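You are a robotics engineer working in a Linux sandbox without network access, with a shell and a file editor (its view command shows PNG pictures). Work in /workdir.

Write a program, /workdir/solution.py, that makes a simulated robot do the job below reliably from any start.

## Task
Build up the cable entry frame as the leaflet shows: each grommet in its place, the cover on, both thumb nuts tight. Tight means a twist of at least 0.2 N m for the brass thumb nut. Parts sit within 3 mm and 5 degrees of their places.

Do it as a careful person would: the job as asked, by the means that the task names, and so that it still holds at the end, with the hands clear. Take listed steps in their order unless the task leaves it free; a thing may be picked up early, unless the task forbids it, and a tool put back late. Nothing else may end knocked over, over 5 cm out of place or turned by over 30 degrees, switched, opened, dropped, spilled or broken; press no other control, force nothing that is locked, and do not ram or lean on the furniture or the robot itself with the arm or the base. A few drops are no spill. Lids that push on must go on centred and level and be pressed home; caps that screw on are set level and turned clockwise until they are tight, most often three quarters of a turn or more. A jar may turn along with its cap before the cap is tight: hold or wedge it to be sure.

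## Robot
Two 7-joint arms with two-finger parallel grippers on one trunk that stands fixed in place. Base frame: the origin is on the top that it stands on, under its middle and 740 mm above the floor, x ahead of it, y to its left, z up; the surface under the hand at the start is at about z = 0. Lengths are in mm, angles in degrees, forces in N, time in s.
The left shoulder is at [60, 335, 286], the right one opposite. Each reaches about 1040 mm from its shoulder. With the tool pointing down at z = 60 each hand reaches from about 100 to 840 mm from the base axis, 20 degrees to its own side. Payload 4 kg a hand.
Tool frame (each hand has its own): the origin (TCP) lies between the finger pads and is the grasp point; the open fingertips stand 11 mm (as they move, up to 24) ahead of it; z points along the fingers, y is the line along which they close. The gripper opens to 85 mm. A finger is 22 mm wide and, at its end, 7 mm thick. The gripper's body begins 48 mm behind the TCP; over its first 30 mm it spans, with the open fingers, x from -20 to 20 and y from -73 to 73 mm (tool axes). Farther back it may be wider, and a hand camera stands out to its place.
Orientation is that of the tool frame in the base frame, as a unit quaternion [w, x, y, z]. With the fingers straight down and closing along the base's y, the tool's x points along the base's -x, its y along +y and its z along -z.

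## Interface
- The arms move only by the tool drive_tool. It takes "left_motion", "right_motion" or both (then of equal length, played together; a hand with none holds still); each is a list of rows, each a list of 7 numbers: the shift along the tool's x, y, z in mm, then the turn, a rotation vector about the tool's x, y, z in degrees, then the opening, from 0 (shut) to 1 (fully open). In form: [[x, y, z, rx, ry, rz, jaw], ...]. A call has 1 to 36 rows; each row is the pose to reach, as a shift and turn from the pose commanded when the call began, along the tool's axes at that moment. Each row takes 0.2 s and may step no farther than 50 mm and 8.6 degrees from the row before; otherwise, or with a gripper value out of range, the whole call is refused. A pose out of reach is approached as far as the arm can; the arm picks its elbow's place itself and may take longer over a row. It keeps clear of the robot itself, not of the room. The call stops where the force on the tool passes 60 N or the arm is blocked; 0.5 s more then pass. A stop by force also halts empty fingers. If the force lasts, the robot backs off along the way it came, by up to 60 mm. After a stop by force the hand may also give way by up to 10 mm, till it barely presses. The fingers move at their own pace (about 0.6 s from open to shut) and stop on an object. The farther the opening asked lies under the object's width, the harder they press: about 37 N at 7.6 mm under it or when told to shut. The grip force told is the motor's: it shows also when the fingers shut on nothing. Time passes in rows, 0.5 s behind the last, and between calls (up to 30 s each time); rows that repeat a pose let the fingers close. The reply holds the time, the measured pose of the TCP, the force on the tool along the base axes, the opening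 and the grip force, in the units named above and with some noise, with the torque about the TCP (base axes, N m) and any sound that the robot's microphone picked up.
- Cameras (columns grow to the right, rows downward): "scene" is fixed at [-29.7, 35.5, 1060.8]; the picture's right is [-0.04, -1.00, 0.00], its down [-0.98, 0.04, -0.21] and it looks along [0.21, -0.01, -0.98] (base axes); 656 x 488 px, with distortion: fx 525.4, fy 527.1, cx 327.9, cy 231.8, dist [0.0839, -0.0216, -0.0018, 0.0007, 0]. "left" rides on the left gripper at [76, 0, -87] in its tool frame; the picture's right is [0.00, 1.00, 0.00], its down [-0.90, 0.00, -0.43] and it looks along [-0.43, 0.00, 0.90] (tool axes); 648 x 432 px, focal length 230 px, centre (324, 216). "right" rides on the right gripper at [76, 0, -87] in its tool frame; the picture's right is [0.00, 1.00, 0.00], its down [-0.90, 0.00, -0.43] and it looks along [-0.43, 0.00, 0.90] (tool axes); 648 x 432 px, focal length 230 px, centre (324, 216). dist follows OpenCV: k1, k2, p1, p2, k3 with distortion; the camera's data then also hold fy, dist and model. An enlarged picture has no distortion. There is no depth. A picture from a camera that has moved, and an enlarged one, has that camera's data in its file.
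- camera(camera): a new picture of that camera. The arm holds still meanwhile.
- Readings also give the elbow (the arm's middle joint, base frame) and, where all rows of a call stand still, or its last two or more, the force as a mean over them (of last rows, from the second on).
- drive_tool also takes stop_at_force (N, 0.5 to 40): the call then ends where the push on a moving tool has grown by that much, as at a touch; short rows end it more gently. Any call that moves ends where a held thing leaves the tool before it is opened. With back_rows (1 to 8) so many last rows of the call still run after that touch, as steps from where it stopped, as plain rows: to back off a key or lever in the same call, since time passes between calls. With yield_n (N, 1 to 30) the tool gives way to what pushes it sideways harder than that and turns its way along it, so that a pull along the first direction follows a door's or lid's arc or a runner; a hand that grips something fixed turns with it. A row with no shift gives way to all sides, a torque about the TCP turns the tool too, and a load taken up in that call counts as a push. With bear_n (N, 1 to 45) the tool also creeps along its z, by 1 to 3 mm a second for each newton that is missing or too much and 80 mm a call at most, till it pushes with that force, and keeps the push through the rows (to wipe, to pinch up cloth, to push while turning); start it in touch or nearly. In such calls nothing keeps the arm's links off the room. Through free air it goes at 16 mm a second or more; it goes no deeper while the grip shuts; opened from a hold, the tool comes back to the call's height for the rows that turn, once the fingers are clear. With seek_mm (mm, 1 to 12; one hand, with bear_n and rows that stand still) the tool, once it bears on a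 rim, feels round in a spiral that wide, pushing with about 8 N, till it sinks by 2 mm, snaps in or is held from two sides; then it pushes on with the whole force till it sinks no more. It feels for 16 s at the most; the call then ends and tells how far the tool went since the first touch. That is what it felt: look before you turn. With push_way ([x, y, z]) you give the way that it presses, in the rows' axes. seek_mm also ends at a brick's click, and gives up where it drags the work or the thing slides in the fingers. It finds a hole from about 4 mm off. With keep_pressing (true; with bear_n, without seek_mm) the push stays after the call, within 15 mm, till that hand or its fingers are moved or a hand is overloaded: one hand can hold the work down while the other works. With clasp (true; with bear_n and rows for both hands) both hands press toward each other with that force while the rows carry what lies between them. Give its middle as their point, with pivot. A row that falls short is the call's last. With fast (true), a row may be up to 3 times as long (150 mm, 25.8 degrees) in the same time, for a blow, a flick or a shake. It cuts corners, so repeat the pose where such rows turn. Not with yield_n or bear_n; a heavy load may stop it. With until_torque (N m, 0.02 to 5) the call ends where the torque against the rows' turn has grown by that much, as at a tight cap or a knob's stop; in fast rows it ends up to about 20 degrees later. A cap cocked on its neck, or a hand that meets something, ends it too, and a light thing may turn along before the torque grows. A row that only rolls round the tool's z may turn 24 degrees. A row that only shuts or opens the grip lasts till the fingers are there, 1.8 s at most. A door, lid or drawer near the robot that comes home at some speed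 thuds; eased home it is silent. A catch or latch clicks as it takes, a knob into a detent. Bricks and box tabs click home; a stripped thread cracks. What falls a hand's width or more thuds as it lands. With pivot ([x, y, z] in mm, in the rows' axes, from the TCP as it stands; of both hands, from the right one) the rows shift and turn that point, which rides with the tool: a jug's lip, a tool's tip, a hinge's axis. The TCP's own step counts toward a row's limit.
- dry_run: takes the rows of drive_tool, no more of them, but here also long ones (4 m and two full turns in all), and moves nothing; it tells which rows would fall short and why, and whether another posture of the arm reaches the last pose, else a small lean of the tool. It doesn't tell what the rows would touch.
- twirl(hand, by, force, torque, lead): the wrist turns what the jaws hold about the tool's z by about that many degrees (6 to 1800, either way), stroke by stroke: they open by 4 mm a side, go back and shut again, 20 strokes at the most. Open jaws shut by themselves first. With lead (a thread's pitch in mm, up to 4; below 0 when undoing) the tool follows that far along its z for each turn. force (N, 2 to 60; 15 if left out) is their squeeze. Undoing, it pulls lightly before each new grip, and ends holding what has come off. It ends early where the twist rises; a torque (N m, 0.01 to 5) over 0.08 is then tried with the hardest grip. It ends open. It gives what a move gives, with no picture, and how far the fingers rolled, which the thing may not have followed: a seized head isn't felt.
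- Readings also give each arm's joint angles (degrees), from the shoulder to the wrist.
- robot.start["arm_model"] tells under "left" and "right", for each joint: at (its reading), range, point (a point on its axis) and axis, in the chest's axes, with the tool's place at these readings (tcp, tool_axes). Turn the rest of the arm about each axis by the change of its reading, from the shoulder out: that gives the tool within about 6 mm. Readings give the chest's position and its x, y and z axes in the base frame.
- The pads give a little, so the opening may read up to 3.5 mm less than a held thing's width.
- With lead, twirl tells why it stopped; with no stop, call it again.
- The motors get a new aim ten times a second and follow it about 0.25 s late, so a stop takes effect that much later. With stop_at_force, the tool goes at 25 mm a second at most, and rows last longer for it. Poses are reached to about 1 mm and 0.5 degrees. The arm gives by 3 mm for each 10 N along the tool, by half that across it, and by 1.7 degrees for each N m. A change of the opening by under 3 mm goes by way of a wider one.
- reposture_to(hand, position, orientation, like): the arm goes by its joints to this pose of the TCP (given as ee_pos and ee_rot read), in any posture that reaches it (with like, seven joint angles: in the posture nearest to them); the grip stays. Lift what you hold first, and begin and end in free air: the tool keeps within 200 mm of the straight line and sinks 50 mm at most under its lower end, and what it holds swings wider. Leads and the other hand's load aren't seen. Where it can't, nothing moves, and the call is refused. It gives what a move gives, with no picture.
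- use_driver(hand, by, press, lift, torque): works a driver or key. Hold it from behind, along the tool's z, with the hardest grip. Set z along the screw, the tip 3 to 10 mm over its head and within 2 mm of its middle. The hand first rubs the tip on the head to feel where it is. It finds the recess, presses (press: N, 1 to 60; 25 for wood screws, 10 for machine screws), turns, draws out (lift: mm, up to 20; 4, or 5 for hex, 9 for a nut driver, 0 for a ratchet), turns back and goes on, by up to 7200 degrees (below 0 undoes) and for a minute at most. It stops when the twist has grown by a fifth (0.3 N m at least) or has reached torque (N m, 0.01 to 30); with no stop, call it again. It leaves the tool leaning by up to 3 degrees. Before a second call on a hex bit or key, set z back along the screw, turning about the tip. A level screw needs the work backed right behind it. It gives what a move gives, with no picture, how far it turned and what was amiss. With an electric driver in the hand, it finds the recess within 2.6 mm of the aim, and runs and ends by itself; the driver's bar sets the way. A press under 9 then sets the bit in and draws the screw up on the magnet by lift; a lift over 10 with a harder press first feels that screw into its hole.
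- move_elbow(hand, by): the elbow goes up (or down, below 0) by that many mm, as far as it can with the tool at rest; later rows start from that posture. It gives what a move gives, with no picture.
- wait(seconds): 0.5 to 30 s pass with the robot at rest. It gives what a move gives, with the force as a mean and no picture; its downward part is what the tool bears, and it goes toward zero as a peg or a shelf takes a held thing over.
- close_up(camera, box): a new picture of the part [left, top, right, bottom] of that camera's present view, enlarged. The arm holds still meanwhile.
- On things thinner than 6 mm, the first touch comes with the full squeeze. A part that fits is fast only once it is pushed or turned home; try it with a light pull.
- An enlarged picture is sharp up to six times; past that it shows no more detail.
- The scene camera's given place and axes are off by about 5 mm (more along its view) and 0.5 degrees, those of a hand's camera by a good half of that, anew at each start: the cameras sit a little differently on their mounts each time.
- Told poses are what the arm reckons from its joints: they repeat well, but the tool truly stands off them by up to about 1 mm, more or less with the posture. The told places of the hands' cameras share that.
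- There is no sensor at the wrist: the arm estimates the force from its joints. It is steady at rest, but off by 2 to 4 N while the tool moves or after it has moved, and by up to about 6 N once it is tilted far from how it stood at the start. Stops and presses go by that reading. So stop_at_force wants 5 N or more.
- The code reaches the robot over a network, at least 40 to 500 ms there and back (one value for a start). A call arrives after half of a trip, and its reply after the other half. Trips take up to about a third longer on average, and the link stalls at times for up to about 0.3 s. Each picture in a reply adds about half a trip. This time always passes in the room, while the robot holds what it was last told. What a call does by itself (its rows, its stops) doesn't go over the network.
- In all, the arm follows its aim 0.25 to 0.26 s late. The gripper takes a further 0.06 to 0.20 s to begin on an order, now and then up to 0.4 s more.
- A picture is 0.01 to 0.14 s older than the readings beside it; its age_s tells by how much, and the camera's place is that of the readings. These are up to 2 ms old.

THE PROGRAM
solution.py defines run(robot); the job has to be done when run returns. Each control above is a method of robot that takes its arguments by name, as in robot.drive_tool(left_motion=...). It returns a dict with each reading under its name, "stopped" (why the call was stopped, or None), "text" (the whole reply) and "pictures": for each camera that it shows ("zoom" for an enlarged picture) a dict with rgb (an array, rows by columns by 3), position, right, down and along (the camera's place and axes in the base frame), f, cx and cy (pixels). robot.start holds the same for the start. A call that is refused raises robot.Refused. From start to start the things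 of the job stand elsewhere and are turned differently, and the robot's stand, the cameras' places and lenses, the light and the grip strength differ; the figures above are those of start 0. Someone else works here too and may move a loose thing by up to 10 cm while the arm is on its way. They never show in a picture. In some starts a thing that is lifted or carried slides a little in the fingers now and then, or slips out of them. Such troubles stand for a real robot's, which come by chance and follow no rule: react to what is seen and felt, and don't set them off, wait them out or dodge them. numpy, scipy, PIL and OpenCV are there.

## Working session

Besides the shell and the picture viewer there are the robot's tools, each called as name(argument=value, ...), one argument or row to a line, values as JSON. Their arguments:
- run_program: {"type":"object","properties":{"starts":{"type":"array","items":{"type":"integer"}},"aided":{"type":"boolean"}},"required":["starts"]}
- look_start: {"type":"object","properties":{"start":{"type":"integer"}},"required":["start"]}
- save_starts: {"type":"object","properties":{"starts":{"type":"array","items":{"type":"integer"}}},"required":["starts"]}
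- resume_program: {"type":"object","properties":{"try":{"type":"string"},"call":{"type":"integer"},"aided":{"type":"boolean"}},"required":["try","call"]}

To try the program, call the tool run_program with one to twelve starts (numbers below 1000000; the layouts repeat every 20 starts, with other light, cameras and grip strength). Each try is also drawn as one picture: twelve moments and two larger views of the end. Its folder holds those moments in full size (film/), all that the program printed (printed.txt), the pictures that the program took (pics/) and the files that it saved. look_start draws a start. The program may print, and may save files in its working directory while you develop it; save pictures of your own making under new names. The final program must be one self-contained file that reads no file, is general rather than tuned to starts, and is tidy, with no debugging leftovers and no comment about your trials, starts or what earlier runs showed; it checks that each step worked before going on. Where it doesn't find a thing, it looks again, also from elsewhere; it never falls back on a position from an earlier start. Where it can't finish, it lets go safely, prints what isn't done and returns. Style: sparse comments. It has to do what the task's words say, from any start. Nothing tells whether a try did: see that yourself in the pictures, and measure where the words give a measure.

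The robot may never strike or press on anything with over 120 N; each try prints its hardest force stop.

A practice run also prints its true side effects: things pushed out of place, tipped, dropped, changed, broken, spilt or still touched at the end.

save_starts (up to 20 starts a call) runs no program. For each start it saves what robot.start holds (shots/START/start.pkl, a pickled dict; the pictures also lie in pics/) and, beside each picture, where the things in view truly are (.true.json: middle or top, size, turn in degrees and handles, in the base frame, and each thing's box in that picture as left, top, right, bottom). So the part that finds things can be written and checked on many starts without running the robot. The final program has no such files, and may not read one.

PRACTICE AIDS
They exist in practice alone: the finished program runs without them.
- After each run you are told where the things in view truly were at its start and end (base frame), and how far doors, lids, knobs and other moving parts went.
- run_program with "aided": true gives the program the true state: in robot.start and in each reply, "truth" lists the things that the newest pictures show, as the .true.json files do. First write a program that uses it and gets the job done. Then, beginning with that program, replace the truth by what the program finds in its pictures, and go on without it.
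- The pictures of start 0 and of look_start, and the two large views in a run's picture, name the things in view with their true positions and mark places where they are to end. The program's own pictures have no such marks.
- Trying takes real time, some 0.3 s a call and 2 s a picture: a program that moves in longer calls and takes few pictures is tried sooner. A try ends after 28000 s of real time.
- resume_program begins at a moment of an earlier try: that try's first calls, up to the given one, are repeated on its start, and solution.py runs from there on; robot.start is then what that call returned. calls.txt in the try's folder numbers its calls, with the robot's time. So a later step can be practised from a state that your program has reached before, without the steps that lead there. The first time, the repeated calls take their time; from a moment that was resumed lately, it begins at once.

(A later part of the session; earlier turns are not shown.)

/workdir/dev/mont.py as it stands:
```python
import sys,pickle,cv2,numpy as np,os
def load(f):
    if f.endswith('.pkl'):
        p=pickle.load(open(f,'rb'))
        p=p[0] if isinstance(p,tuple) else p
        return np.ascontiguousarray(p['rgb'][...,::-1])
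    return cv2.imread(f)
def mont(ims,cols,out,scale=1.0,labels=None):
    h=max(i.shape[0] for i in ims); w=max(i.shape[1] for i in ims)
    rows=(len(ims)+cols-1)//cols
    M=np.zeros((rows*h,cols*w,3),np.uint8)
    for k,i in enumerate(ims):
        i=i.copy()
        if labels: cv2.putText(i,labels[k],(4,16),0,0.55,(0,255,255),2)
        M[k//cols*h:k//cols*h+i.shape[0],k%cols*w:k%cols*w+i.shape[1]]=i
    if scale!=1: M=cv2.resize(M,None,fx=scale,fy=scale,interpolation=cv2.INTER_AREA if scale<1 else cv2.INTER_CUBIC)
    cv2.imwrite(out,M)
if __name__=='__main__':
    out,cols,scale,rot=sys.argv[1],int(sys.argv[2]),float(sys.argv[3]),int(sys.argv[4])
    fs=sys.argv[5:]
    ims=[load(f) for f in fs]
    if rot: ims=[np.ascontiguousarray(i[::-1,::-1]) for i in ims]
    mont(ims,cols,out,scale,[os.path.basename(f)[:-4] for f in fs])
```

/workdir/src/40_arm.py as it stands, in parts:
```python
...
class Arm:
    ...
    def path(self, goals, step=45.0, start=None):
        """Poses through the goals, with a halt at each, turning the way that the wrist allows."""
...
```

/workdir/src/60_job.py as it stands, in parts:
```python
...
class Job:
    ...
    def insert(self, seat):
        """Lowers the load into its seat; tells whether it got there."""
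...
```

run_program(
  starts=[120,121,122,123,124,125,126,127,128,129,130,131],
)

```text
start 120: the program ran to its end; ended at 824 s after 416 calls; force stops 0; side effects: none; picture: runs/027_start120/film.png
truly, at the start (base frame, mm): grey grommet middle [416.0, -6.0, 12.0], turned -115.0 degrees; blue grommet middle [438.0, 371.0, 12.0], turned -111.0 degrees; black grommet middle [400.0, 114.0, 12.0], turned -34.0 degrees; grey grommet middle [159.0, 37.0, 12.0], turned 43.0 degrees; red grommet middle [230.0, 71.0, 12.0], turned 86.0 degrees; green grommet middle [205.0, 213.0, 12.0], turned -19.0 degrees; red grommet middle [167.0, 98.0, 12.0], turned 165.0 degrees; grey grommet middle [386.0, 454.0, 12.0], turned 87.0 degrees; blue grommet middle [218.0, 124.0, 12.0], turned 89.0 degrees; black grommet middle [141.0, -108.0, 12.0], turned 157.0 degrees; frame cover middle [570.0, 321.0, 7.0], turned 163.0 degrees; brass thumb nut middle [403.0, 47.0, 8.0], turned 91.0 degrees; brass thumb nut middle [261.0, -142.0, 12.0], turned -108.0 degrees; leaflet middle [556.0, 36.0, 133.0], turned -89.0 degrees; white parts tray middle [318.0, -189.0, 6.0], turned -90.0 degrees; white parts tray middle [310.0, 325.0, 6.0], turned -90.0 degrees
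truly, at the end (base frame, mm): grey grommet middle [310.0, 142.0, 44.0], turned -90.0 degrees; blue grommet middle [310.0, 64.0, 67.0], turned 90.0 degrees; black grommet middle [310.0, 90.0, 44.0], turned -90.0 degrees; grey grommet middle [310.0, 64.0, 44.0], turned 90.0 degrees; red grommet middle [310.0, 38.0, 44.0], turned 90.0 degrees; green grommet middle [310.0, 142.0, 67.0], turned -90.0 degrees; red grommet middle [310.0, 116.0, 67.0], turned 90.0 degrees; grey grommet middle [310.0, 90.0, 67.0], turned 90.0 degrees; blue grommet middle [310.0, 116.0, 44.0], turned 90.0 degrees; black grommet middle [310.0, 38.0, 67.0], turned 90.0 degrees; frame cover middle [310.0, 90.0, 85.0], turned 90.0 degrees; brass thumb nut middle [310.0, 165.0, 99.0], turned -138.0 degrees; brass thumb nut middle [310.0, 15.0, 99.0], turned 24.0 degrees; white parts tray middle [310.0, 325.0, 6.0], turned -90.0 degrees; notebook middle [605.0, 510.0, 7.0], turned 6.0 degrees; clear cover middle [340.0, -840.0, 23.0], turned -90.0 degrees
The leaflet shows, from the mark on: bottom row grey blue black grey red - top row green red grey blue black
Done: all grommets are in place, the cover is on and both nuts are tight.

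start 121: the program ran to its end; ended at 874 s after 479 calls; force stops 0; side effects: none; picture: runs/027_start121/film.png
truly, at the start (base frame, mm): grey grommet middle [406.0, -194.0, 12.0], turned 138.0 degrees; blue grommet middle [146.0, 15.0, 12.0], turned -73.0 degrees; black grommet middle [158.0, 93.0, 12.0], turned 115.0 degrees; grey grommet middle [197.0, 235.0, 12.0], turned -134.0 degrees; red grommet middle [404.0, -257.0, 12.0], turned 112.0 degrees; green grommet middle [332.0, 129.0, 16.0], turned 129.0 degrees; red grommet middle [212.0, 41.0, 12.0], turned -156.0 degrees; grey grommet middle [463.0, 249.0, 12.0], turned 40.0 degrees; blue grommet middle [218.0, -132.0, 12.0], turned 28.0 degrees; black grommet middle [160.0, -175.0, 12.0], turned -152.0 degrees; frame cover middle [544.0, 65.0, 7.0], turned 139.0 degrees; brass thumb nut middle [388.0, -107.0, 8.0], turned -173.0 degrees; brass thumb nut middle [170.0, -280.0, 8.0], turned -52.0 degrees; leaflet middle [572.0, -276.0, 133.0], turned -86.0 degrees; white parts tray middle [310.0, -345.0, 6.0], turned -90.0 degrees; white parts tray middle [325.0, 144.0, 6.0], turned -92.0 degrees
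truly, at the end (base frame, mm): grey grommet middle [310.0, -58.0, 44.0], turned -90.0 degrees; blue grommet middle [310.0, -136.0, 67.0], turned -90.0 degrees; black grommet middle [310.0, -162.0, 67.0], turned 90.0 degrees; grey grommet middle [310.0, -136.0, 44.0], turned -90.0 degrees; red grommet middle [310.0, -84.0, 67.0], turned 90.0 degrees; green grommet middle [310.0, -58.0, 67.0], turned 90.0 degrees; red grommet middle [310.0, -162.0, 44.0], turned -90.0 degrees; grey grommet middle [310.0, -110.0, 67.0], turned -90.0 degrees; blue grommet middle [310.0, -84.0, 44.0], turned 90.0 degrees; black grommet middle [310.0, -110.0, 44.0], turned -90.0 degrees; frame cover middle [311.0, -110.0, 85.0], turned 90.0 degrees; brass thumb nut middle [310.0, -185.0, 99.0], turned -171.0 degrees; brass thumb nut middle [310.0, -35.0, 99.0], turned 138.0 degrees; white parts tray middle [310.0, -345.0, 6.0], turned -90.0 degrees; leaflet middle [572.0, -276.0, 133.0], turned -86.0 degrees
The leaflet shows, from the mark on: bottom row grey blue black grey red - top row green red grey blue black
Looking again: the right hand stopped: stopped in row 13 (right hand): the held thing left the tool; the commanded pose is now the measured one
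Done: all grommets are in place, the cover is on and both nuts are tight.

start 122: the program ran to its end; ended at 821 s after 422 calls; force stops 0; side effects: none; picture: runs/027_start122/film.png
truly, at the start (base frame, mm): grey grommet middle [147.0, 50.0, 12.0], turned -45.0 degrees; blue grommet middle [499.0, 257.0, 12.0], turned 90.0 degrees; black grommet middle [529.0, 356.0, 12.0], turned -37.0 degrees; grey grommet middle [437.0, 451.0, 12.0], turned 125.0 degrees; red grommet middle [247.0, -277.0, 12.0], turned -48.0 degrees; green grommet middle [119.0, 227.0, 12.0], turned -170.0 degrees; red grommet middle [190.0, 206.0, 12.0], turned -106.0 degrees; grey grommet middle [427.0, 266.0, 12.0], turned 2.0 degrees; blue grommet middle [230.0, 97.0, 12.0], turned 99.0 degrees; black grommet middle [228.0, -10.0, 12.0], turned -121.0 degrees; frame cover middle [414.0, 130.0, 7.0], turned -99.0 degrees; brass thumb nut middle [158.0, -35.0, 8.0], turned 157.0 degrees; brass thumb nut middle [189.0, -94.0, 8.0], turned 177.0 degrees; leaflet middle [583.0, -14.0, 133.0], turned -87.0 degrees; white parts tray middle [310.0, -145.0, 6.0], turned -90.0 degrees; white parts tray middle [310.0, 325.0, 6.0], turned -90.0 degrees
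truly, at the end (base frame, mm): grey grommet middle [310.0, 142.0, 44.0], turned -90.0 degrees; blue grommet middle [310.0, 64.0, 67.0], turned 90.0 degrees; black grommet middle [310.0, 38.0, 67.0], turned -90.0 degrees; grey grommet middle [310.0, 90.0, 67.0], turned 90.0 degrees; red grommet middle [310.0, 116.0, 67.0], turned -90.0 degrees; green grommet middle [310.0, 142.0, 67.0], turned -90.0 degrees; red grommet middle [310.0, 38.0, 44.0], turned -90.0 degrees; grey grommet middle [310.0, 64.0, 44.0], turned -90.0 degrees; blue grommet middle [311.0, 116.0, 44.0], turned 90.0 degrees; black grommet middle [310.0, 90.0, 44.0], turned -90.0 degrees; frame cover middle [310.0, 90.0, 85.0], turned -90.0 degrees; brass thumb nut middle [310.0, 165.0, 99.0], turned -103.0 degrees; brass thumb nut middle [310.0, 15.0, 99.0], turned 178.0 degrees; white parts tray middle [310.0, 325.0, 6.0], turned -90.0 degrees; notebook middle [605.0, 510.0, 7.0], turned 6.0 degrees; clear cover middle [340.0, -840.0, 23.0], turned -90.0 degrees
The leaflet shows, from the mark on: bottom row grey blue black grey red - top row green red grey blue black
Done: all grommets are in place, the cover is on and both nuts are tight.

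start 123: the program ran to its end; ended at 851 s after 409 calls; force stops 0; side effects: none; picture: runs/027_start123/film.png
truly, at the start (base frame, mm): grey grommet middle [208.0, -126.0, 12.0], turned 4.0 degrees; blue grommet middle [173.0, -49.0, 12.0], turned -125.0 degrees; black grommet middle [437.0, -19.0, 12.0], turned 69.0 degrees; grey grommet middle [230.0, 335.0, 16.0], turned -150.0 degrees; red grommet middle [421.0, 103.0, 12.0], turned 15.0 degrees; green grommet middle [248.0, 270.0, 16.0], turned -128.0 degrees; red grommet middle [340.0, 137.0, 12.0], turned -161.0 degrees; grey grommet middle [184.0, 115.0, 12.0], turned 111.0 degrees; blue grommet middle [238.0, -40.0, 12.0], turned -3.0 degrees; black grommet middle [418.0, 36.0, 12.0], turned 95.0 degrees; frame cover middle [431.0, 341.0, 7.0], turned -97.0 degrees; brass thumb nut middle [425.0, -209.0, 8.0], turned -150.0 degrees; brass thumb nut middle [357.0, -415.0, 8.0], turned -81.0 degrees; leaflet middle [572.0, -69.0, 133.0], turned -92.0 degrees; white parts tray middle [280.0, 273.0, 6.0], turned -89.0 degrees; white parts tray middle [310.0, -245.0, 6.0], turned -90.0 degrees
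truly, at the end (base frame, mm): grey grommet middle [310.0, 42.0, 44.0], turned 90.0 degrees; blue grommet middle [310.0, -36.0, 67.0], turned -90.0 degrees; black grommet middle [310.0, -62.0, 67.0], turned 90.0 degrees; grey grommet middle [310.0, -10.0, 67.0], turned -89.0 degrees; red grommet middle [310.0, 16.0, 67.0], turned 90.0 degrees; green grommet middle [310.0, 42.0, 67.0], turned -90.0 degrees; red grommet middle [310.0, -62.0, 44.0], turned 90.0 degrees; grey grommet middle [310.0, -36.0, 44.0], turned 90.0 degrees; blue grommet middle [310.0, 16.0, 44.0], turned -90.0 degrees; black grommet middle [310.0, -10.0, 44.0], turned 90.0 degrees; frame cover middle [310.0, -10.0, 85.0], turned 90.0 degrees; brass thumb nut middle [310.0, 65.0, 99.0], turned -110.0 degrees; brass thumb nut middle [310.0, -85.0, 99.0], turned 147.0 degrees; white parts tray middle [280.0, 273.0, 6.0], turned -89.0 degrees; white parts tray middle [310.0, -245.0, 6.0], turned -90.0 degrees
The leaflet shows, from the mark on: bottom row grey blue black grey red - top row green red grey blue black
Done: all grommets are in place, the cover is on and both nuts are tight.

start 124: the program ran to its end; ended at 1024 s after 518 calls; force stops 0; side effects: none; picture: runs/027_start124/film.png
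truly, at the start (base frame, mm): grey grommet middle [152.0, 86.0, 12.0], turned 71.0 degrees; blue grommet middle [157.0, 448.0, 12.0], turned -1.0 degrees; black grommet middle [444.0, 451.0, 12.0], turned -67.0 degrees; grey grommet middle [207.0, 395.0, 12.0], turned 36.0 degrees; red grommet middle [226.0, 59.0, 12.0], turned -127.0 degrees; green grommet middle [232.0, 193.0, 12.0], turned -168.0 degrees; red grommet middle [184.0, -32.0, 12.0], turned -14.0 degrees; grey grommet middle [412.0, 67.0, 12.0], turned -64.0 degrees; blue grommet middle [430.0, -195.0, 12.0], turned -173.0 degrees; black grommet middle [138.0, -261.0, 12.0], turned 170.0 degrees; frame cover middle [491.0, 368.0, 7.0], turned 179.0 degrees; brass thumb nut middle [309.0, -182.0, 12.0], turned -9.0 degrees; brass thumb nut middle [415.0, -84.0, 8.0], turned -142.0 degrees; leaflet middle [564.0, 100.0, 133.0], turned -86.0 degrees; white parts tray middle [310.0, -145.0, 6.0], turned -90.0 degrees; white parts tray middle [310.0, 325.0, 6.0], turned -90.0 degrees
truly, at the end (base frame, mm): grey grommet middle [310.0, 64.0, 44.0], turned 90.0 degrees; blue grommet middle [310.0, 64.0, 67.0], turned 90.0 degrees; black grommet middle [310.0, 90.0, 44.0], turned -90.0 degrees; grey grommet middle [310.0, 90.0, 67.0], turned 90.0 degrees; red grommet middle [310.0, 38.0, 44.0], turned -90.0 degrees; green grommet middle [310.0, 142.0, 67.0], turned -90.0 degrees; red grommet middle [310.0, 116.0, 67.0], turned -90.0 degrees; grey grommet middle [310.0, 142.0, 44.0], turned -90.0 degrees; blue grommet middle [310.0, 116.0, 44.0], turned -90.0 degrees; black grommet middle [310.0, 38.0, 67.0], turned -90.0 degrees; frame cover middle [310.0, 90.0, 85.0], turned 90.0 degrees; brass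 thumb nut middle [310.0, 15.0, 99.0], turned 12.0 degrees; brass thumb nut middle [310.0, 165.0, 99.0], turned -72.0 degrees; white parts tray middle [310.0, 325.0, 6.0], turned -90.0 degrees; notebook middle [605.0, 510.0, 7.0], turned 6.0 degrees; clear cover middle [340.0, -840.0, 23.0], turned -90.0 degrees
The leaflet shows, from the mark on: bottom row grey blue black grey red - top row green red grey blue black
Looking again: the black grommet is not where it was seen
Done: all grommets are in place, the cover is on and both nuts are tight.

start 125: the program ran to its end; ended at 906 s after 435 calls; force stops 0; side effects: none; picture: runs/027_start125/film.png
truly, at the start (base frame, mm): grey grommet middle [191.0, -7.0, 12.0], turned -88.0 degrees; blue grommet middle [396.0, -32.0, 12.0], turned 61.0 degrees; black grommet middle [234.0, -15.0, 12.0], turned 39.0 degrees; grey grommet middle [388.0, 36.0, 12.0], turned -126.0 degrees; red grommet middle [381.0, -423.0, 12.0], turned -90.0 degrees; green grommet middle [297.0, 231.0, 16.0], turned 103.0 degrees; red grommet middle [123.0, 201.0, 12.0], turned 25.0 degrees; grey grommet middle [486.0, 185.0, 12.0], turned -45.0 degrees; blue grommet middle [381.0, -144.0, 12.0], turned -47.0 degrees; black grommet middle [176.0, -297.0, 12.0], turned 107.0 degrees; frame cover middle [435.0, 209.0, 7.0], turned -96.0 degrees; brass thumb nut middle [431.0, -144.0, 8.0], turned -54.0 degrees; brass thumb nut middle [225.0, -321.0, 10.0], turned -108.0 degrees; leaflet middle [604.0, -85.0, 133.0], turned -85.0 degrees; white parts tray middle [305.0, -290.0, 6.0], turned -89.0 degrees; white parts tray middle [310.0, 175.0, 6.0], turned -90.0 degrees
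truly, at the end (base frame, mm): grey grommet middle [310.0, -86.0, 44.0], turned -90.0 degrees; blue grommet middle [310.0, -86.0, 67.0], turned 90.0 degrees; black grommet middle [310.0, -60.0, 44.0], turned 90.0 degrees; grey grommet middle [310.0, -8.0, 44.0], turned -90.0 degrees; red grommet middle [310.0, -34.0, 67.0], turned -90.0 degrees; green grommet middle [310.0, -8.0, 67.0], turned 90.0 degrees; red grommet middle [310.0, -112.0, 44.0], turned 90.0 degrees; grey grommet middle [310.0, -60.0, 67.0], turned -90.0 degrees; blue grommet middle [310.0, -34.0, 44.0], turned -90.0 degrees; black grommet middle [310.0, -112.0, 67.0], turned 90.0 degrees; frame cover middle [310.0, -61.0, 85.0], turned -90.0 degrees; brass thumb nut middle [310.0, 15.0, 99.0], turned 78.0 degrees; brass thumb nut middle [310.0, -135.0, 99.0], turned -88.0 degrees; white parts tray middle [306.0, -296.0, 6.0], turned -89.0 degrees
The leaflet shows, from the mark on: bottom row grey blue black grey red - top row green red grey blue black
Looking again: the blue grommet is not where it was seen
Done: all grommets are in place, the cover is on and both nuts are tight.

start 126: the program ran to its end; ended at 891 s after 476 calls; force stops 0; side effects: none; picture: runs/027_start126/film.png
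truly, at the start (base frame, mm): grey grommet middle [390.0, -52.0, 12.0], turned -35.0 degrees; blue grommet middle [113.0, 165.0, 12.0], turned 23.0 degrees; black grommet middle [184.0, 44.0, 12.0], turned 106.0 degrees; grey grommet middle [375.0, 115.0, 12.0], turned -145.0 degrees; red grommet middle [147.0, -168.0, 16.0], turned 82.0 degrees; green grommet middle [171.0, 171.0, 12.0], turned 38.0 degrees; red grommet middle [355.0, 50.0, 12.0], turned 17.0 degrees; grey grommet middle [222.0, 234.0, 16.0], turned 41.0 degrees; blue grommet middle [232.0, -358.0, 12.0], turned 26.0 degrees; black grommet middle [312.0, -7.0, 12.0], turned 79.0 degrees; frame cover middle [367.0, 299.0, 7.0], turned -91.0 degrees; brass thumb nut middle [393.0, -189.0, 8.0], turned -118.0 degrees; brass thumb nut middle [325.0, -77.0, 8.0], turned -72.0 degrees; leaflet middle [546.0, -60.0, 133.0], turned -83.0 degrees; white parts tray middle [260.0, 275.0, 6.0], turned -90.0 degrees
truly, at the end (base frame, mm): grey grommet middle [260.0, 40.0, 67.0], turned -90.0 degrees; blue grommet middle [260.0, 66.0, 44.0], turned 90.0 degrees; black grommet middle [260.0, 40.0, 44.0], turned 90.0 degrees; grey grommet middle [260.0, 92.0, 44.0], turned -90.0 degrees; red grommet middle [260.0, -12.0, 44.0], turned 90.0 degrees; green grommet middle [260.0, 92.0, 67.0], turned 90.0 degrees; red grommet middle [260.0, 66.0, 67.0], turned -90.0 degrees; grey grommet middle [260.0, 14.0, 44.0], turned 90.0 degrees; blue grommet middle [260.0, 14.0, 67.0], turned 89.0 degrees; black grommet middle [260.0, -12.0, 67.0], turned 89.0 degrees; frame cover middle [260.0, 39.0, 85.0], turned -90.0 degrees; brass thumb nut middle [260.0, -35.0, 99.0], turned 7.0 degrees; brass thumb nut middle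 [260.0, 115.0, 99.0], turned 55.0 degrees; white parts tray middle [260.0, 275.0, 6.0], turned -90.0 degrees; notebook middle [555.0, 460.0, 7.0], turned 6.0 degrees
The leaflet shows, from the mark on: bottom row grey blue black grey red - top row green red grey blue black
Looking again: the left hand stopped: stopped in row 1 (left hand): the held thing left the tool; the commanded pose is now the measured one
Looking again: the right hand stopped: stopped in row 15 (right hand): the held thing left the tool; the commanded pose is now the measured one
Done: all grommets are in place, the cover is on and both nuts are tight.

start 127: the program ran to its end; ended at 1023 s after 449 calls; force stops 0; side effects: none; picture: runs/027_start127/film.png
truly, at the start (base frame, mm): grey grommet middle [322.0, -50.0, 12.0], turned 87.0 degrees; blue grommet middle [368.0, 85.0, 12.0], turned 9.0 degrees; black grommet middle [187.0, 379.0, 12.0], turned -59.0 degrees; grey grommet middle [363.0, 21.0, 12.0], turned 64.0 degrees; red grommet middle [368.0, -298.0, 12.0], turned -88.0 degrees; green grommet middle [370.0, -76.0, 12.0], turned 179.0 degrees; red grommet middle [221.0, 190.0, 16.0], turned -115.0 degrees; grey grommet middle [65.0, 139.0, 12.0], turned -7.0 degrees; blue grommet middle [159.0, -47.0, 12.0], turned -27.0 degrees; black grommet middle [171.0, 42.0, 12.0], turned 123.0 degrees; frame cover middle [397.0, 250.0, 7.0], turned 103.0 degrees; brass thumb nut middle [304.0, 32.0, 9.0], turned -166.0 degrees; brass thumb nut middle [138.0, -206.0, 8.0], turned 9.0 degrees; leaflet middle [530.0, -100.0, 133.0], turned -96.0 degrees; white parts tray middle [263.0, 216.0, 6.0], turned -100.0 degrees; white parts tray middle [260.0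, -245.0, 6.0], turned -90.0 degrees
truly, at the end (base frame, mm): grey grommet middle [260.0, -10.0, 67.0], turned -90.0 degrees; blue grommet middle [260.0, -36.0, 67.0], turned 90.0 degrees; black grommet middle [260.0, -62.0, 67.0], turned -90.0 degrees; grey grommet middle [260.0, 42.0, 44.0], turned 90.0 degrees; red grommet middle [260.0, 16.0, 67.0], turned -90.0 degrees; green grommet middle [260.0, 42.0, 67.0], turned -90.0 degrees; red grommet middle [260.0, -62.0, 44.0], turned -90.0 degrees; grey grommet middle [260.0, -36.0, 44.0], turned -90.0 degrees; blue grommet middle [260.0, 16.0, 44.0], turned -90.0 degrees; black grommet middle [260.0, -10.0, 44.0], turned 90.0 degrees; frame cover middle [259.0, -11.0, 85.0], turned 90.0 degrees; brass thumb nut middle [260.0, -85.0, 99.0], turned -142.0 degrees; brass thumb nut middle [260.0, 65.0, 99.0], turned 114.0 degrees; notebook middle [555.0, 410.0, 7.0], turned 6.0 degrees; white parts tray middle [260.0, -245.0, 6.0], turned -90.0 degrees; white parts tray middle [263.0, 216.0, 6.0], turned -100.0 degrees
The leaflet shows, from the mark on: bottom row grey blue black grey red - top row green red grey blue black
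Done: all grommets are in place, the cover is on and both nuts are tight.

start 128: the program ran to its end; ended at 829 s after 430 calls; force stops 0; side effects: none; picture: runs/027_start128/film.png
truly, at the start (base frame, mm): grey grommet middle [361.0, -39.0, 12.0], turned 150.0 degrees; blue grommet middle [197.0, 98.0, 12.0], turned 29.0 degrees; black grommet middle [435.0, 126.0, 12.0], turned -166.0 degrees; grey grommet middle [140.0, 95.0, 12.0], turned -136.0 degrees; red grommet middle [418.0, -19.0, 12.0], turned 59.0 degrees; green grommet middle [398.0, 431.0, 12.0], turned -83.0 degrees; red grommet middle [449.0, 339.0, 12.0], turned 63.0 degrees; grey grommet middle [295.0, 267.0, 16.0], turned -78.0 degrees; blue grommet middle [394.0, 46.0, 12.0], turned -140.0 degrees; black grommet middle [387.0, -152.0, 12.0], turned -82.0 degrees; frame cover middle [508.0, 252.0, 7.0], turned -167.0 degrees; brass thumb nut middle [185.0, -314.0, 8.0], turned 139.0 degrees; brass thumb nut middle [244.0, -131.0, 12.0], turned -87.0 degrees; leaflet middle [593.0, -59.0, 133.0], turned -82.0 degrees; white parts tray middle [248.0, -177.0, 6.0], turned -100.0 degrees; white parts tray middle [327.0, 270.0, 6.0], turned -91.0 degrees
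truly, at the end (base frame, mm): grey grommet middle [310.0, 40.0, 67.0], turned 90.0 degrees; blue grommet middle [310.0, 14.0, 67.0], turned 90.0 degrees; black grommet middle [310.0, -12.0, 67.0], turned -90.0 degrees; red grommet middle [310.0, -12.0, 44.0], turned 90.0 degrees; green grommet middle [310.0, 92.0, 67.0], turned -90.0 degrees; red grommet middle [310.0, 66.0, 67.0], turned -90.0 degrees; grey grommet middle [310.0, 14.0, 44.0], turned -90.0 degrees; blue grommet middle [310.0, 66.0, 44.0], turned -90.0 degrees; black grommet middle [310.0, 40.0, 44.0], turned -90.0 degrees; frame cover middle [310.0, 40.0, 85.0], turned 90.0 degrees; brass thumb nut middle [310.0, -35.0, 99.0], turned 165.0 degrees; brass thumb nut middle [310.0, 115.0, 99.0], turned 54.0 degrees; white parts tray middle [327.0, 270.0, 6.0], turned -91.0 degrees; notebook middle [605.0, 460.0, 7.0], turned 6.0 degrees
The leaflet shows, from the mark on: bottom row grey blue black grey red - top row green red grey blue black
Looking again: nothing is seen of: grey grommet
Done: all grommets are in place, the cover is on and both nuts are tight.

start 129: the program ran to its end; ended at 1121 s after 660 calls; force stops 0; side effects: none; picture: runs/027_start129/film.png
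truly, at the start (base frame, mm): grey grommet middle [361.0, 83.0, 12.0], turned 24.0 degrees; blue grommet middle [360.0, 200.0, 12.0], turned 48.0 degrees; black grommet middle [176.0, -51.0, 12.0], turned 11.0 degrees; grey grommet middle [81.0, 154.0, 12.0], turned -86.0 degrees; red grommet middle [392.0, -253.0, 12.0], turned 8.0 degrees; green grommet middle [142.0, 73.0, 12.0], turned 57.0 degrees; red grommet middle [160.0, 358.0, 12.0], turned -163.0 degrees; blue grommet middle [109.0, -209.0, 12.0], turned -122.0 degrees; black grommet middle [345.0, -6.0, 12.0], turned -175.0 degrees; frame cover middle [424.0, 353.0, 7.0], turned -91.0 degrees; brass thumb nut middle [313.0, -133.0, 12.0], turned 90.0 degrees; brass thumb nut middle [141.0, -110.0, 8.0], turned 116.0 degrees; leaflet middle [531.0, 11.0, 133.0], turned -85.0 degrees; white parts tray middle [260.0, 275.0, 6.0], turned -90.0 degrees; notebook middle [555.0, 460.0, 7.0], turned 6.0 degrees; white parts tray middle [260.0, -195.0, 6.0], turned -90.0 degrees
truly, at the end (base frame, mm): grey grommet middle [260.0, 92.0, 44.0], turned 90.0 degrees; blue grommet middle [260.0, 66.0, 44.0], turned 90.0 degrees; black grommet middle [260.0, -12.0, 67.0], turned 90.0 degrees; grey grommet middle [260.0, 14.0, 44.0], turned -90.0 degrees; red grommet middle [260.0, -12.0, 44.0], turned 90.0 degrees; green grommet middle [260.0, 92.0, 67.0], turned 90.0 degrees; red grommet middle [260.0, 66.0, 67.0], turned -90.0 degrees; grey grommet middle [260.0, 40.0, 67.0], turned 90.0 degrees; blue grommet middle [260.0, 14.0, 67.0], turned 90.0 degrees; black grommet middle [260.0, 40.0, 44.0], turned 90.0 degrees; frame cover middle [260.0, 39.0, 85.0], turned -90.0 degrees; brass thumb nut middle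 [260.0, -35.0, 99.0], turned -149.0 degrees; brass thumb nut middle [260.0, 115.0, 99.0], turned -121.0 degrees; white parts tray middle [260.0, 275.0, 6.0], turned -90.0 degrees; notebook middle [555.0, 460.0, 7.0], turned 6.0 degrees
The leaflet shows, from the mark on: bottom row grey blue black grey red - top row green red grey blue black
Done: all grommets are in place, the cover is on and both nuts are tight.

start 130: the program ran to its end; ended at 900 s after 434 calls; force stops 0; side effects: none; picture: runs/027_start130/film.png
truly, at the start (base frame, mm): grey grommet middle [112.0, -168.0, 12.0], turned -161.0 degrees; blue grommet middle [196.0, 89.0, 12.0], turned 16.0 degrees; black grommet middle [436.0, 306.0, 12.0], turned -86.0 degrees; grey grommet middle [106.0, 235.0, 12.0], turned -155.0 degrees; red grommet middle [187.0, -267.0, 12.0], turned -133.0 degrees; green grommet middle [335.0, 111.0, 12.0], turned -176.0 degrees; red grommet middle [130.0, 133.0, 12.0], turned -48.0 degrees; grey grommet middle [401.0, 427.0, 12.0], turned -14.0 degrees; blue grommet middle [390.0, -197.0, 12.0], turned -80.0 degrees; black grommet middle [317.0, -59.0, 16.0], turned 141.0 degrees; frame cover middle [375.0, 303.0, 7.0], turned -89.0 degrees; brass thumb nut middle [335.0, 35.0, 8.0], turned 153.0 degrees; brass thumb nut middle [136.0, -67.0, 8.0], turned -152.0 degrees; leaflet middle [539.0, -5.0, 133.0], turned -96.0 degrees; white parts tray middle [276.0, -125.0, 6.0], turned -88.0 degrees; white parts tray middle [260.0, 325.0, 6.0], turned -90.0 degrees
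truly, at the end (base frame, mm): grey grommet middle [260.0, 64.0, 44.0], turned -90.0 degrees; blue grommet middle [260.0, 116.0, 44.0], turned 90.0 degrees; black grommet middle [260.0, 90.0, 44.0], turned -90.0 degrees; grey grommet middle [260.0, 90.0, 67.0], turned 90.0 degrees; red grommet middle [260.0, 116.0, 67.0], turned 90.0 degrees; green grommet middle [260.0, 142.0, 67.0], turned 90.0 degrees; red grommet middle [260.0, 38.0, 44.0], turned -90.0 degrees; grey grommet middle [261.0, 142.0, 44.0], turned -90.0 degrees; blue grommet middle [260.0, 64.0, 67.0], turned -90.0 degrees; black grommet middle [260.0, 38.0, 67.0], turned 90.0 degrees; frame cover middle [260.0, 90.0, 85.0], turned -90.0 degrees; brass thumb nut middle [260.0, 165.0, 99.0], turned -56.0 degrees; brass thumb nut middle [260.0, 15.0, 99.0], turned -44.0 degrees; white parts tray middle [260.0, 325.0, 6.0], turned -90.0 degrees; notebook middle [555.0, 510.0, 7.0], turned 6.0 degrees; clear cover middle [290.0, -840.0, 23.0], turned -90.0 degrees
The leaflet shows, from the mark on: bottom row grey blue black grey red - top row green red grey blue black
Done: all grommets are in place, the cover is on and both nuts are tight.

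start 131: the program ran to its end; ended at 855 s after 480 calls; force stops 0; side effects: none; picture: runs/027_start131/film.png
truly, at the start (base frame, mm): grey grommet middle [221.0, -95.0, 12.0], turned -69.0 degrees; blue grommet middle [200.0, 386.0, 12.0], turned -131.0 degrees; black grommet middle [116.0, 245.0, 12.0], turned 48.0 degrees; grey grommet middle [381.0, 136.0, 12.0], turned 32.0 degrees; red grommet middle [353.0, -72.0, 16.0], turned 27.0 degrees; green grommet middle [444.0, 279.0, 12.0], turned -34.0 degrees; red grommet middle [220.0, 187.0, 12.0], turned 52.0 degrees; grey grommet middle [381.0, 199.0, 12.0], turned -142.0 degrees; blue grommet middle [177.0, 265.0, 12.0], turned 56.0 degrees; black grommet middle [405.0, 66.0, 12.0], turned 95.0 degrees; frame cover middle [288.0, 579.0, 7.0], turned -158.0 degrees; brass thumb nut middle [426.0, 157.0, 8.0], turned -91.0 degrees; brass thumb nut middle [187.0, 135.0, 8.0], turned 47.0 degrees; leaflet middle [586.0, 61.0, 133.0], turned -94.0 degrees; white parts tray middle [350.0, -71.0, 6.0], turned -77.0 degrees; white parts tray middle [310.0, 425.0, 6.0], turned -90.0 degrees
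truly, at the end (base frame, mm): grey grommet middle [310.0, 190.0, 67.0], turned -90.0 degrees; blue grommet middle [310.0, 216.0, 44.0], turned -90.0 degrees; black grommet middle [310.0, 138.0, 67.0], turned -90.0 degrees; grey grommet middle [310.0, 164.0, 44.0], turned 90.0 degrees; red grommet middle [310.0, 138.0, 44.0], turned 90.0 degrees; green grommet middle [310.0, 242.0, 67.0], turned -90.0 degrees; red grommet middle [310.0, 216.0, 67.0], turned 90.0 degrees; grey grommet middle [310.0, 242.0, 44.0], turned -90.0 degrees; blue grommet middle [310.0, 164.0, 67.0], turned 90.0 degrees; black grommet middle [310.0, 190.0, 44.0], turned 90.0 degrees; frame cover middle [310.0, 190.0, 85.0], turned 90.0 degrees; brass thumb nut middle [310.0, 265.0, 99.0], turned 56.0 degrees; brass thumb nut middle [310.0, 115.0, 99.0], turned 85.0 degrees; white parts tray middle [310.0, 425.0, 6.0], turned -90.0 degrees; clear cover middle [340.0, -740.0, 23.0], turned -90.0 degrees
The leaflet shows, from the mark on: bottom row grey blue black grey red - top row green red grey blue black
Looking again: the grey grommet is not where it was seen
Done: all grommets are in place, the cover is on and both nuts are tight.
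```

View /workdir/runs/027_start128/film.png

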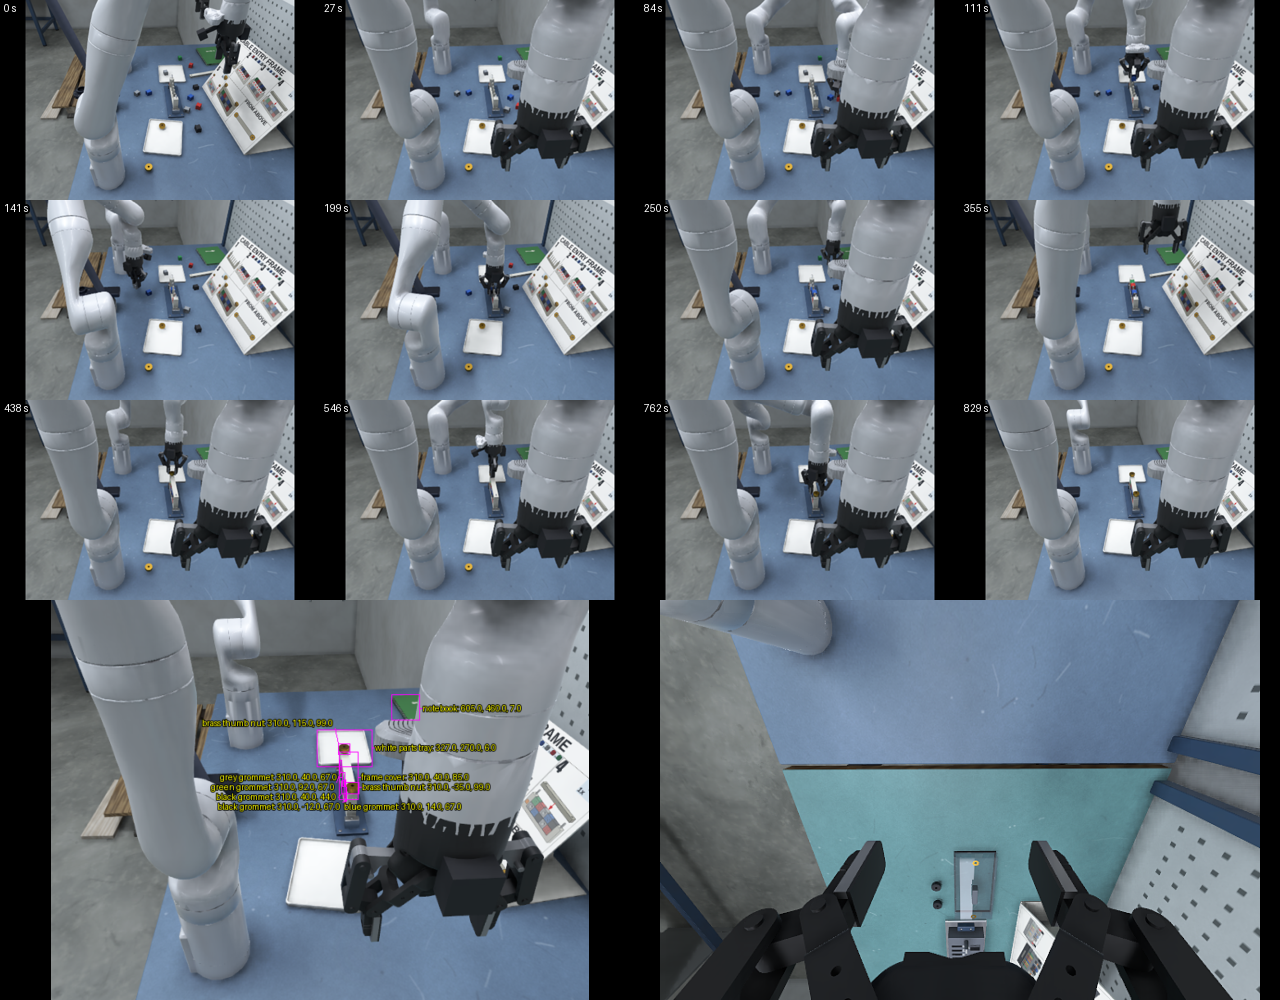

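```bash
cd /workdir && ls runs/027_start128/pics | tail -30; ls runs/027_start128/film
```

```text
249_zoom.json
249_zoom.png
253_zoom.json
253_zoom.png
254_zoom.json
254_zoom.png
258_zoom.json
258_zoom.png
266_zoom.json
266_zoom.png
274_zoom.json
274_zoom.png
279_zoom.json
279_zoom.png
288_zoom.json
288_zoom.png
299_zoom.json
299_zoom.png
302_zoom.json
302_zoom.png
311_zoom.json
311_zoom.png
387_zoom.json
387_zoom.png
390_zoom.json
390_zoom.png
399_zoom.json
399_zoom.png
475_zoom.json
475_zoom.png
00_0s.png
01_27s.png
02_84s.png
03_111s.png
04_141s.png
05_199s.png
06_250s.png
07_355s.png
08_438s.png
09_546s.png
10_762s.png
11_829s.png
```

```bash
cd /workdir && cat > tmp/q.py <<'E'
import cv2,numpy as np,sys
sys.path.insert(0,'dev')
from mont import mont
ims=[]
for n in (253,254,288,302,311,475):
    im=np.ascontiguousarray(cv2.imread(f'runs/027_start128/pics/{n}_zoom.png')[::-1,::-1]); cv2.putText(im,str(n),(5,20),0,.7,(0,255,255),2); ims.append(im)
mont(ims,3,'tmp/a.png')
E
python tmp/q.py
```

```text
(no output)
```

View /workdir/tmp/a.png

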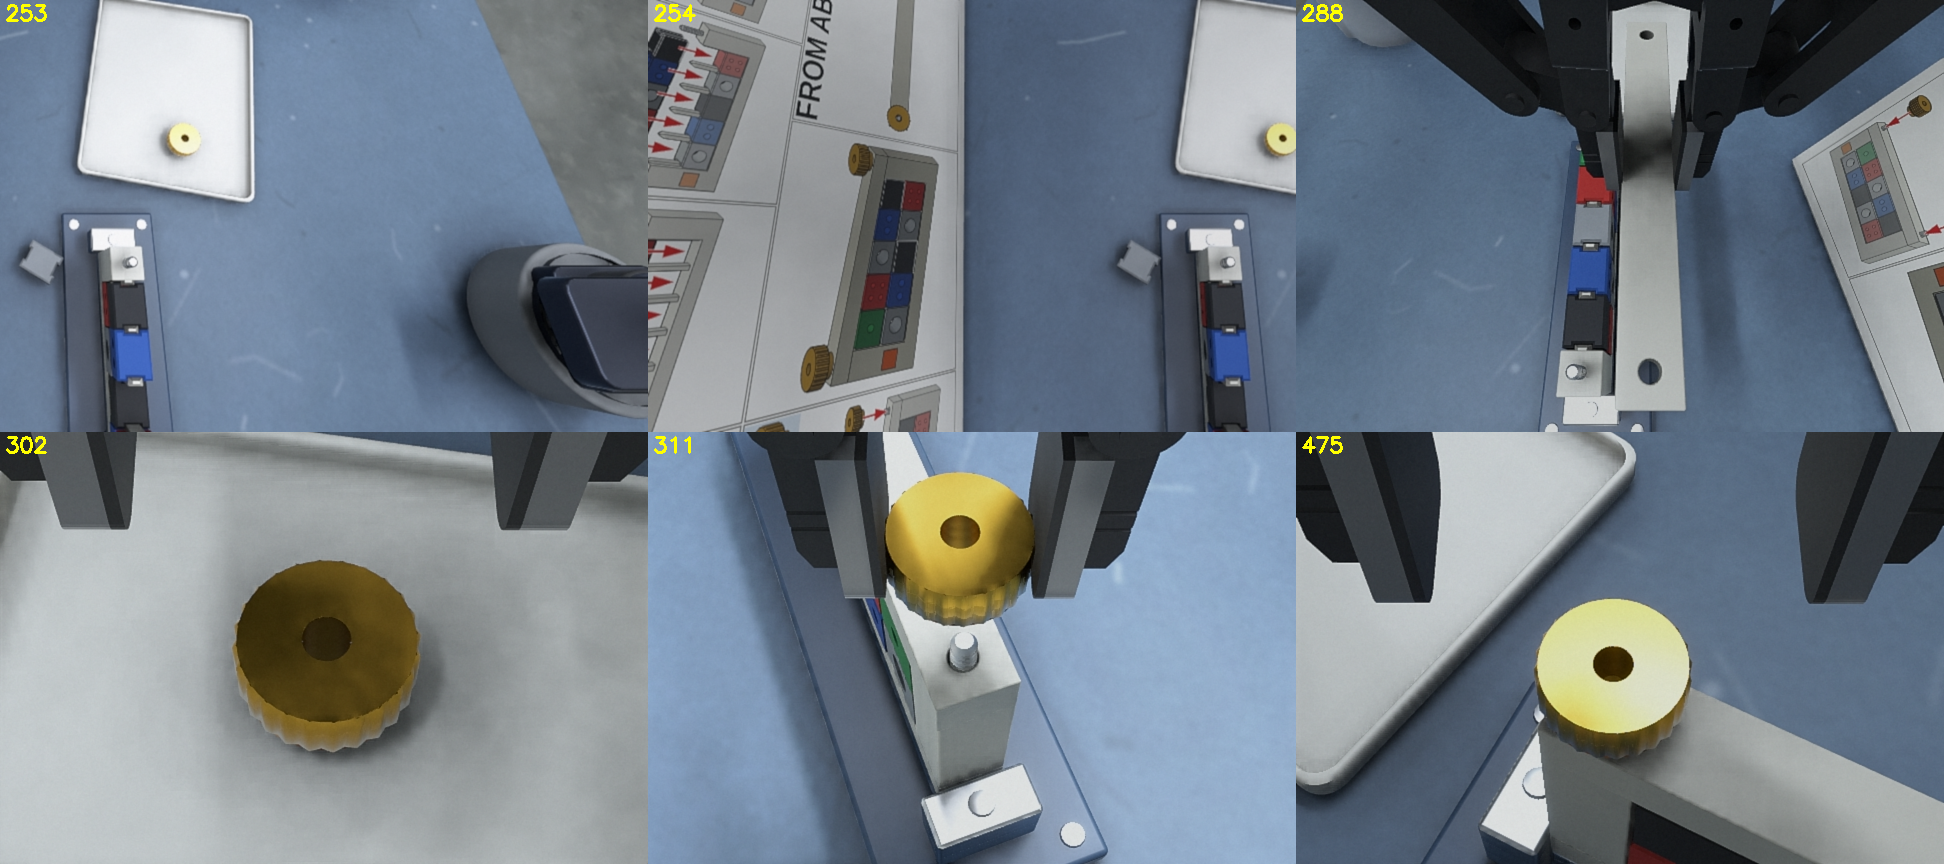

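```bash
cd /workdir && cat > tmp/q.py <<'E'
import cv2,numpy as np,sys,glob
sys.path.insert(0,'dev')
from mont import mont
im=np.ascontiguousarray(cv2.imread('runs/027_start128/pics/311_zoom.png')[::-1,::-1])
ims=[cv2.resize(im[160:340,130:400],(648,432),interpolation=cv2.INTER_CUBIC)]
fs=sorted(glob.glob('runs/027_start128/pics/*_zoom.png'))
for f in fs[4:15]:
    im=np.ascontiguousarray(cv2.imread(f)[::-1,::-1]); cv2.putText(im,f.split('/')[-1],(5,20),0,.7,(0,255,255),2); ims.append(im)
mont(ims,3,'tmp/a.png')
E
python tmp/q.py
```

```text
(no output)
```

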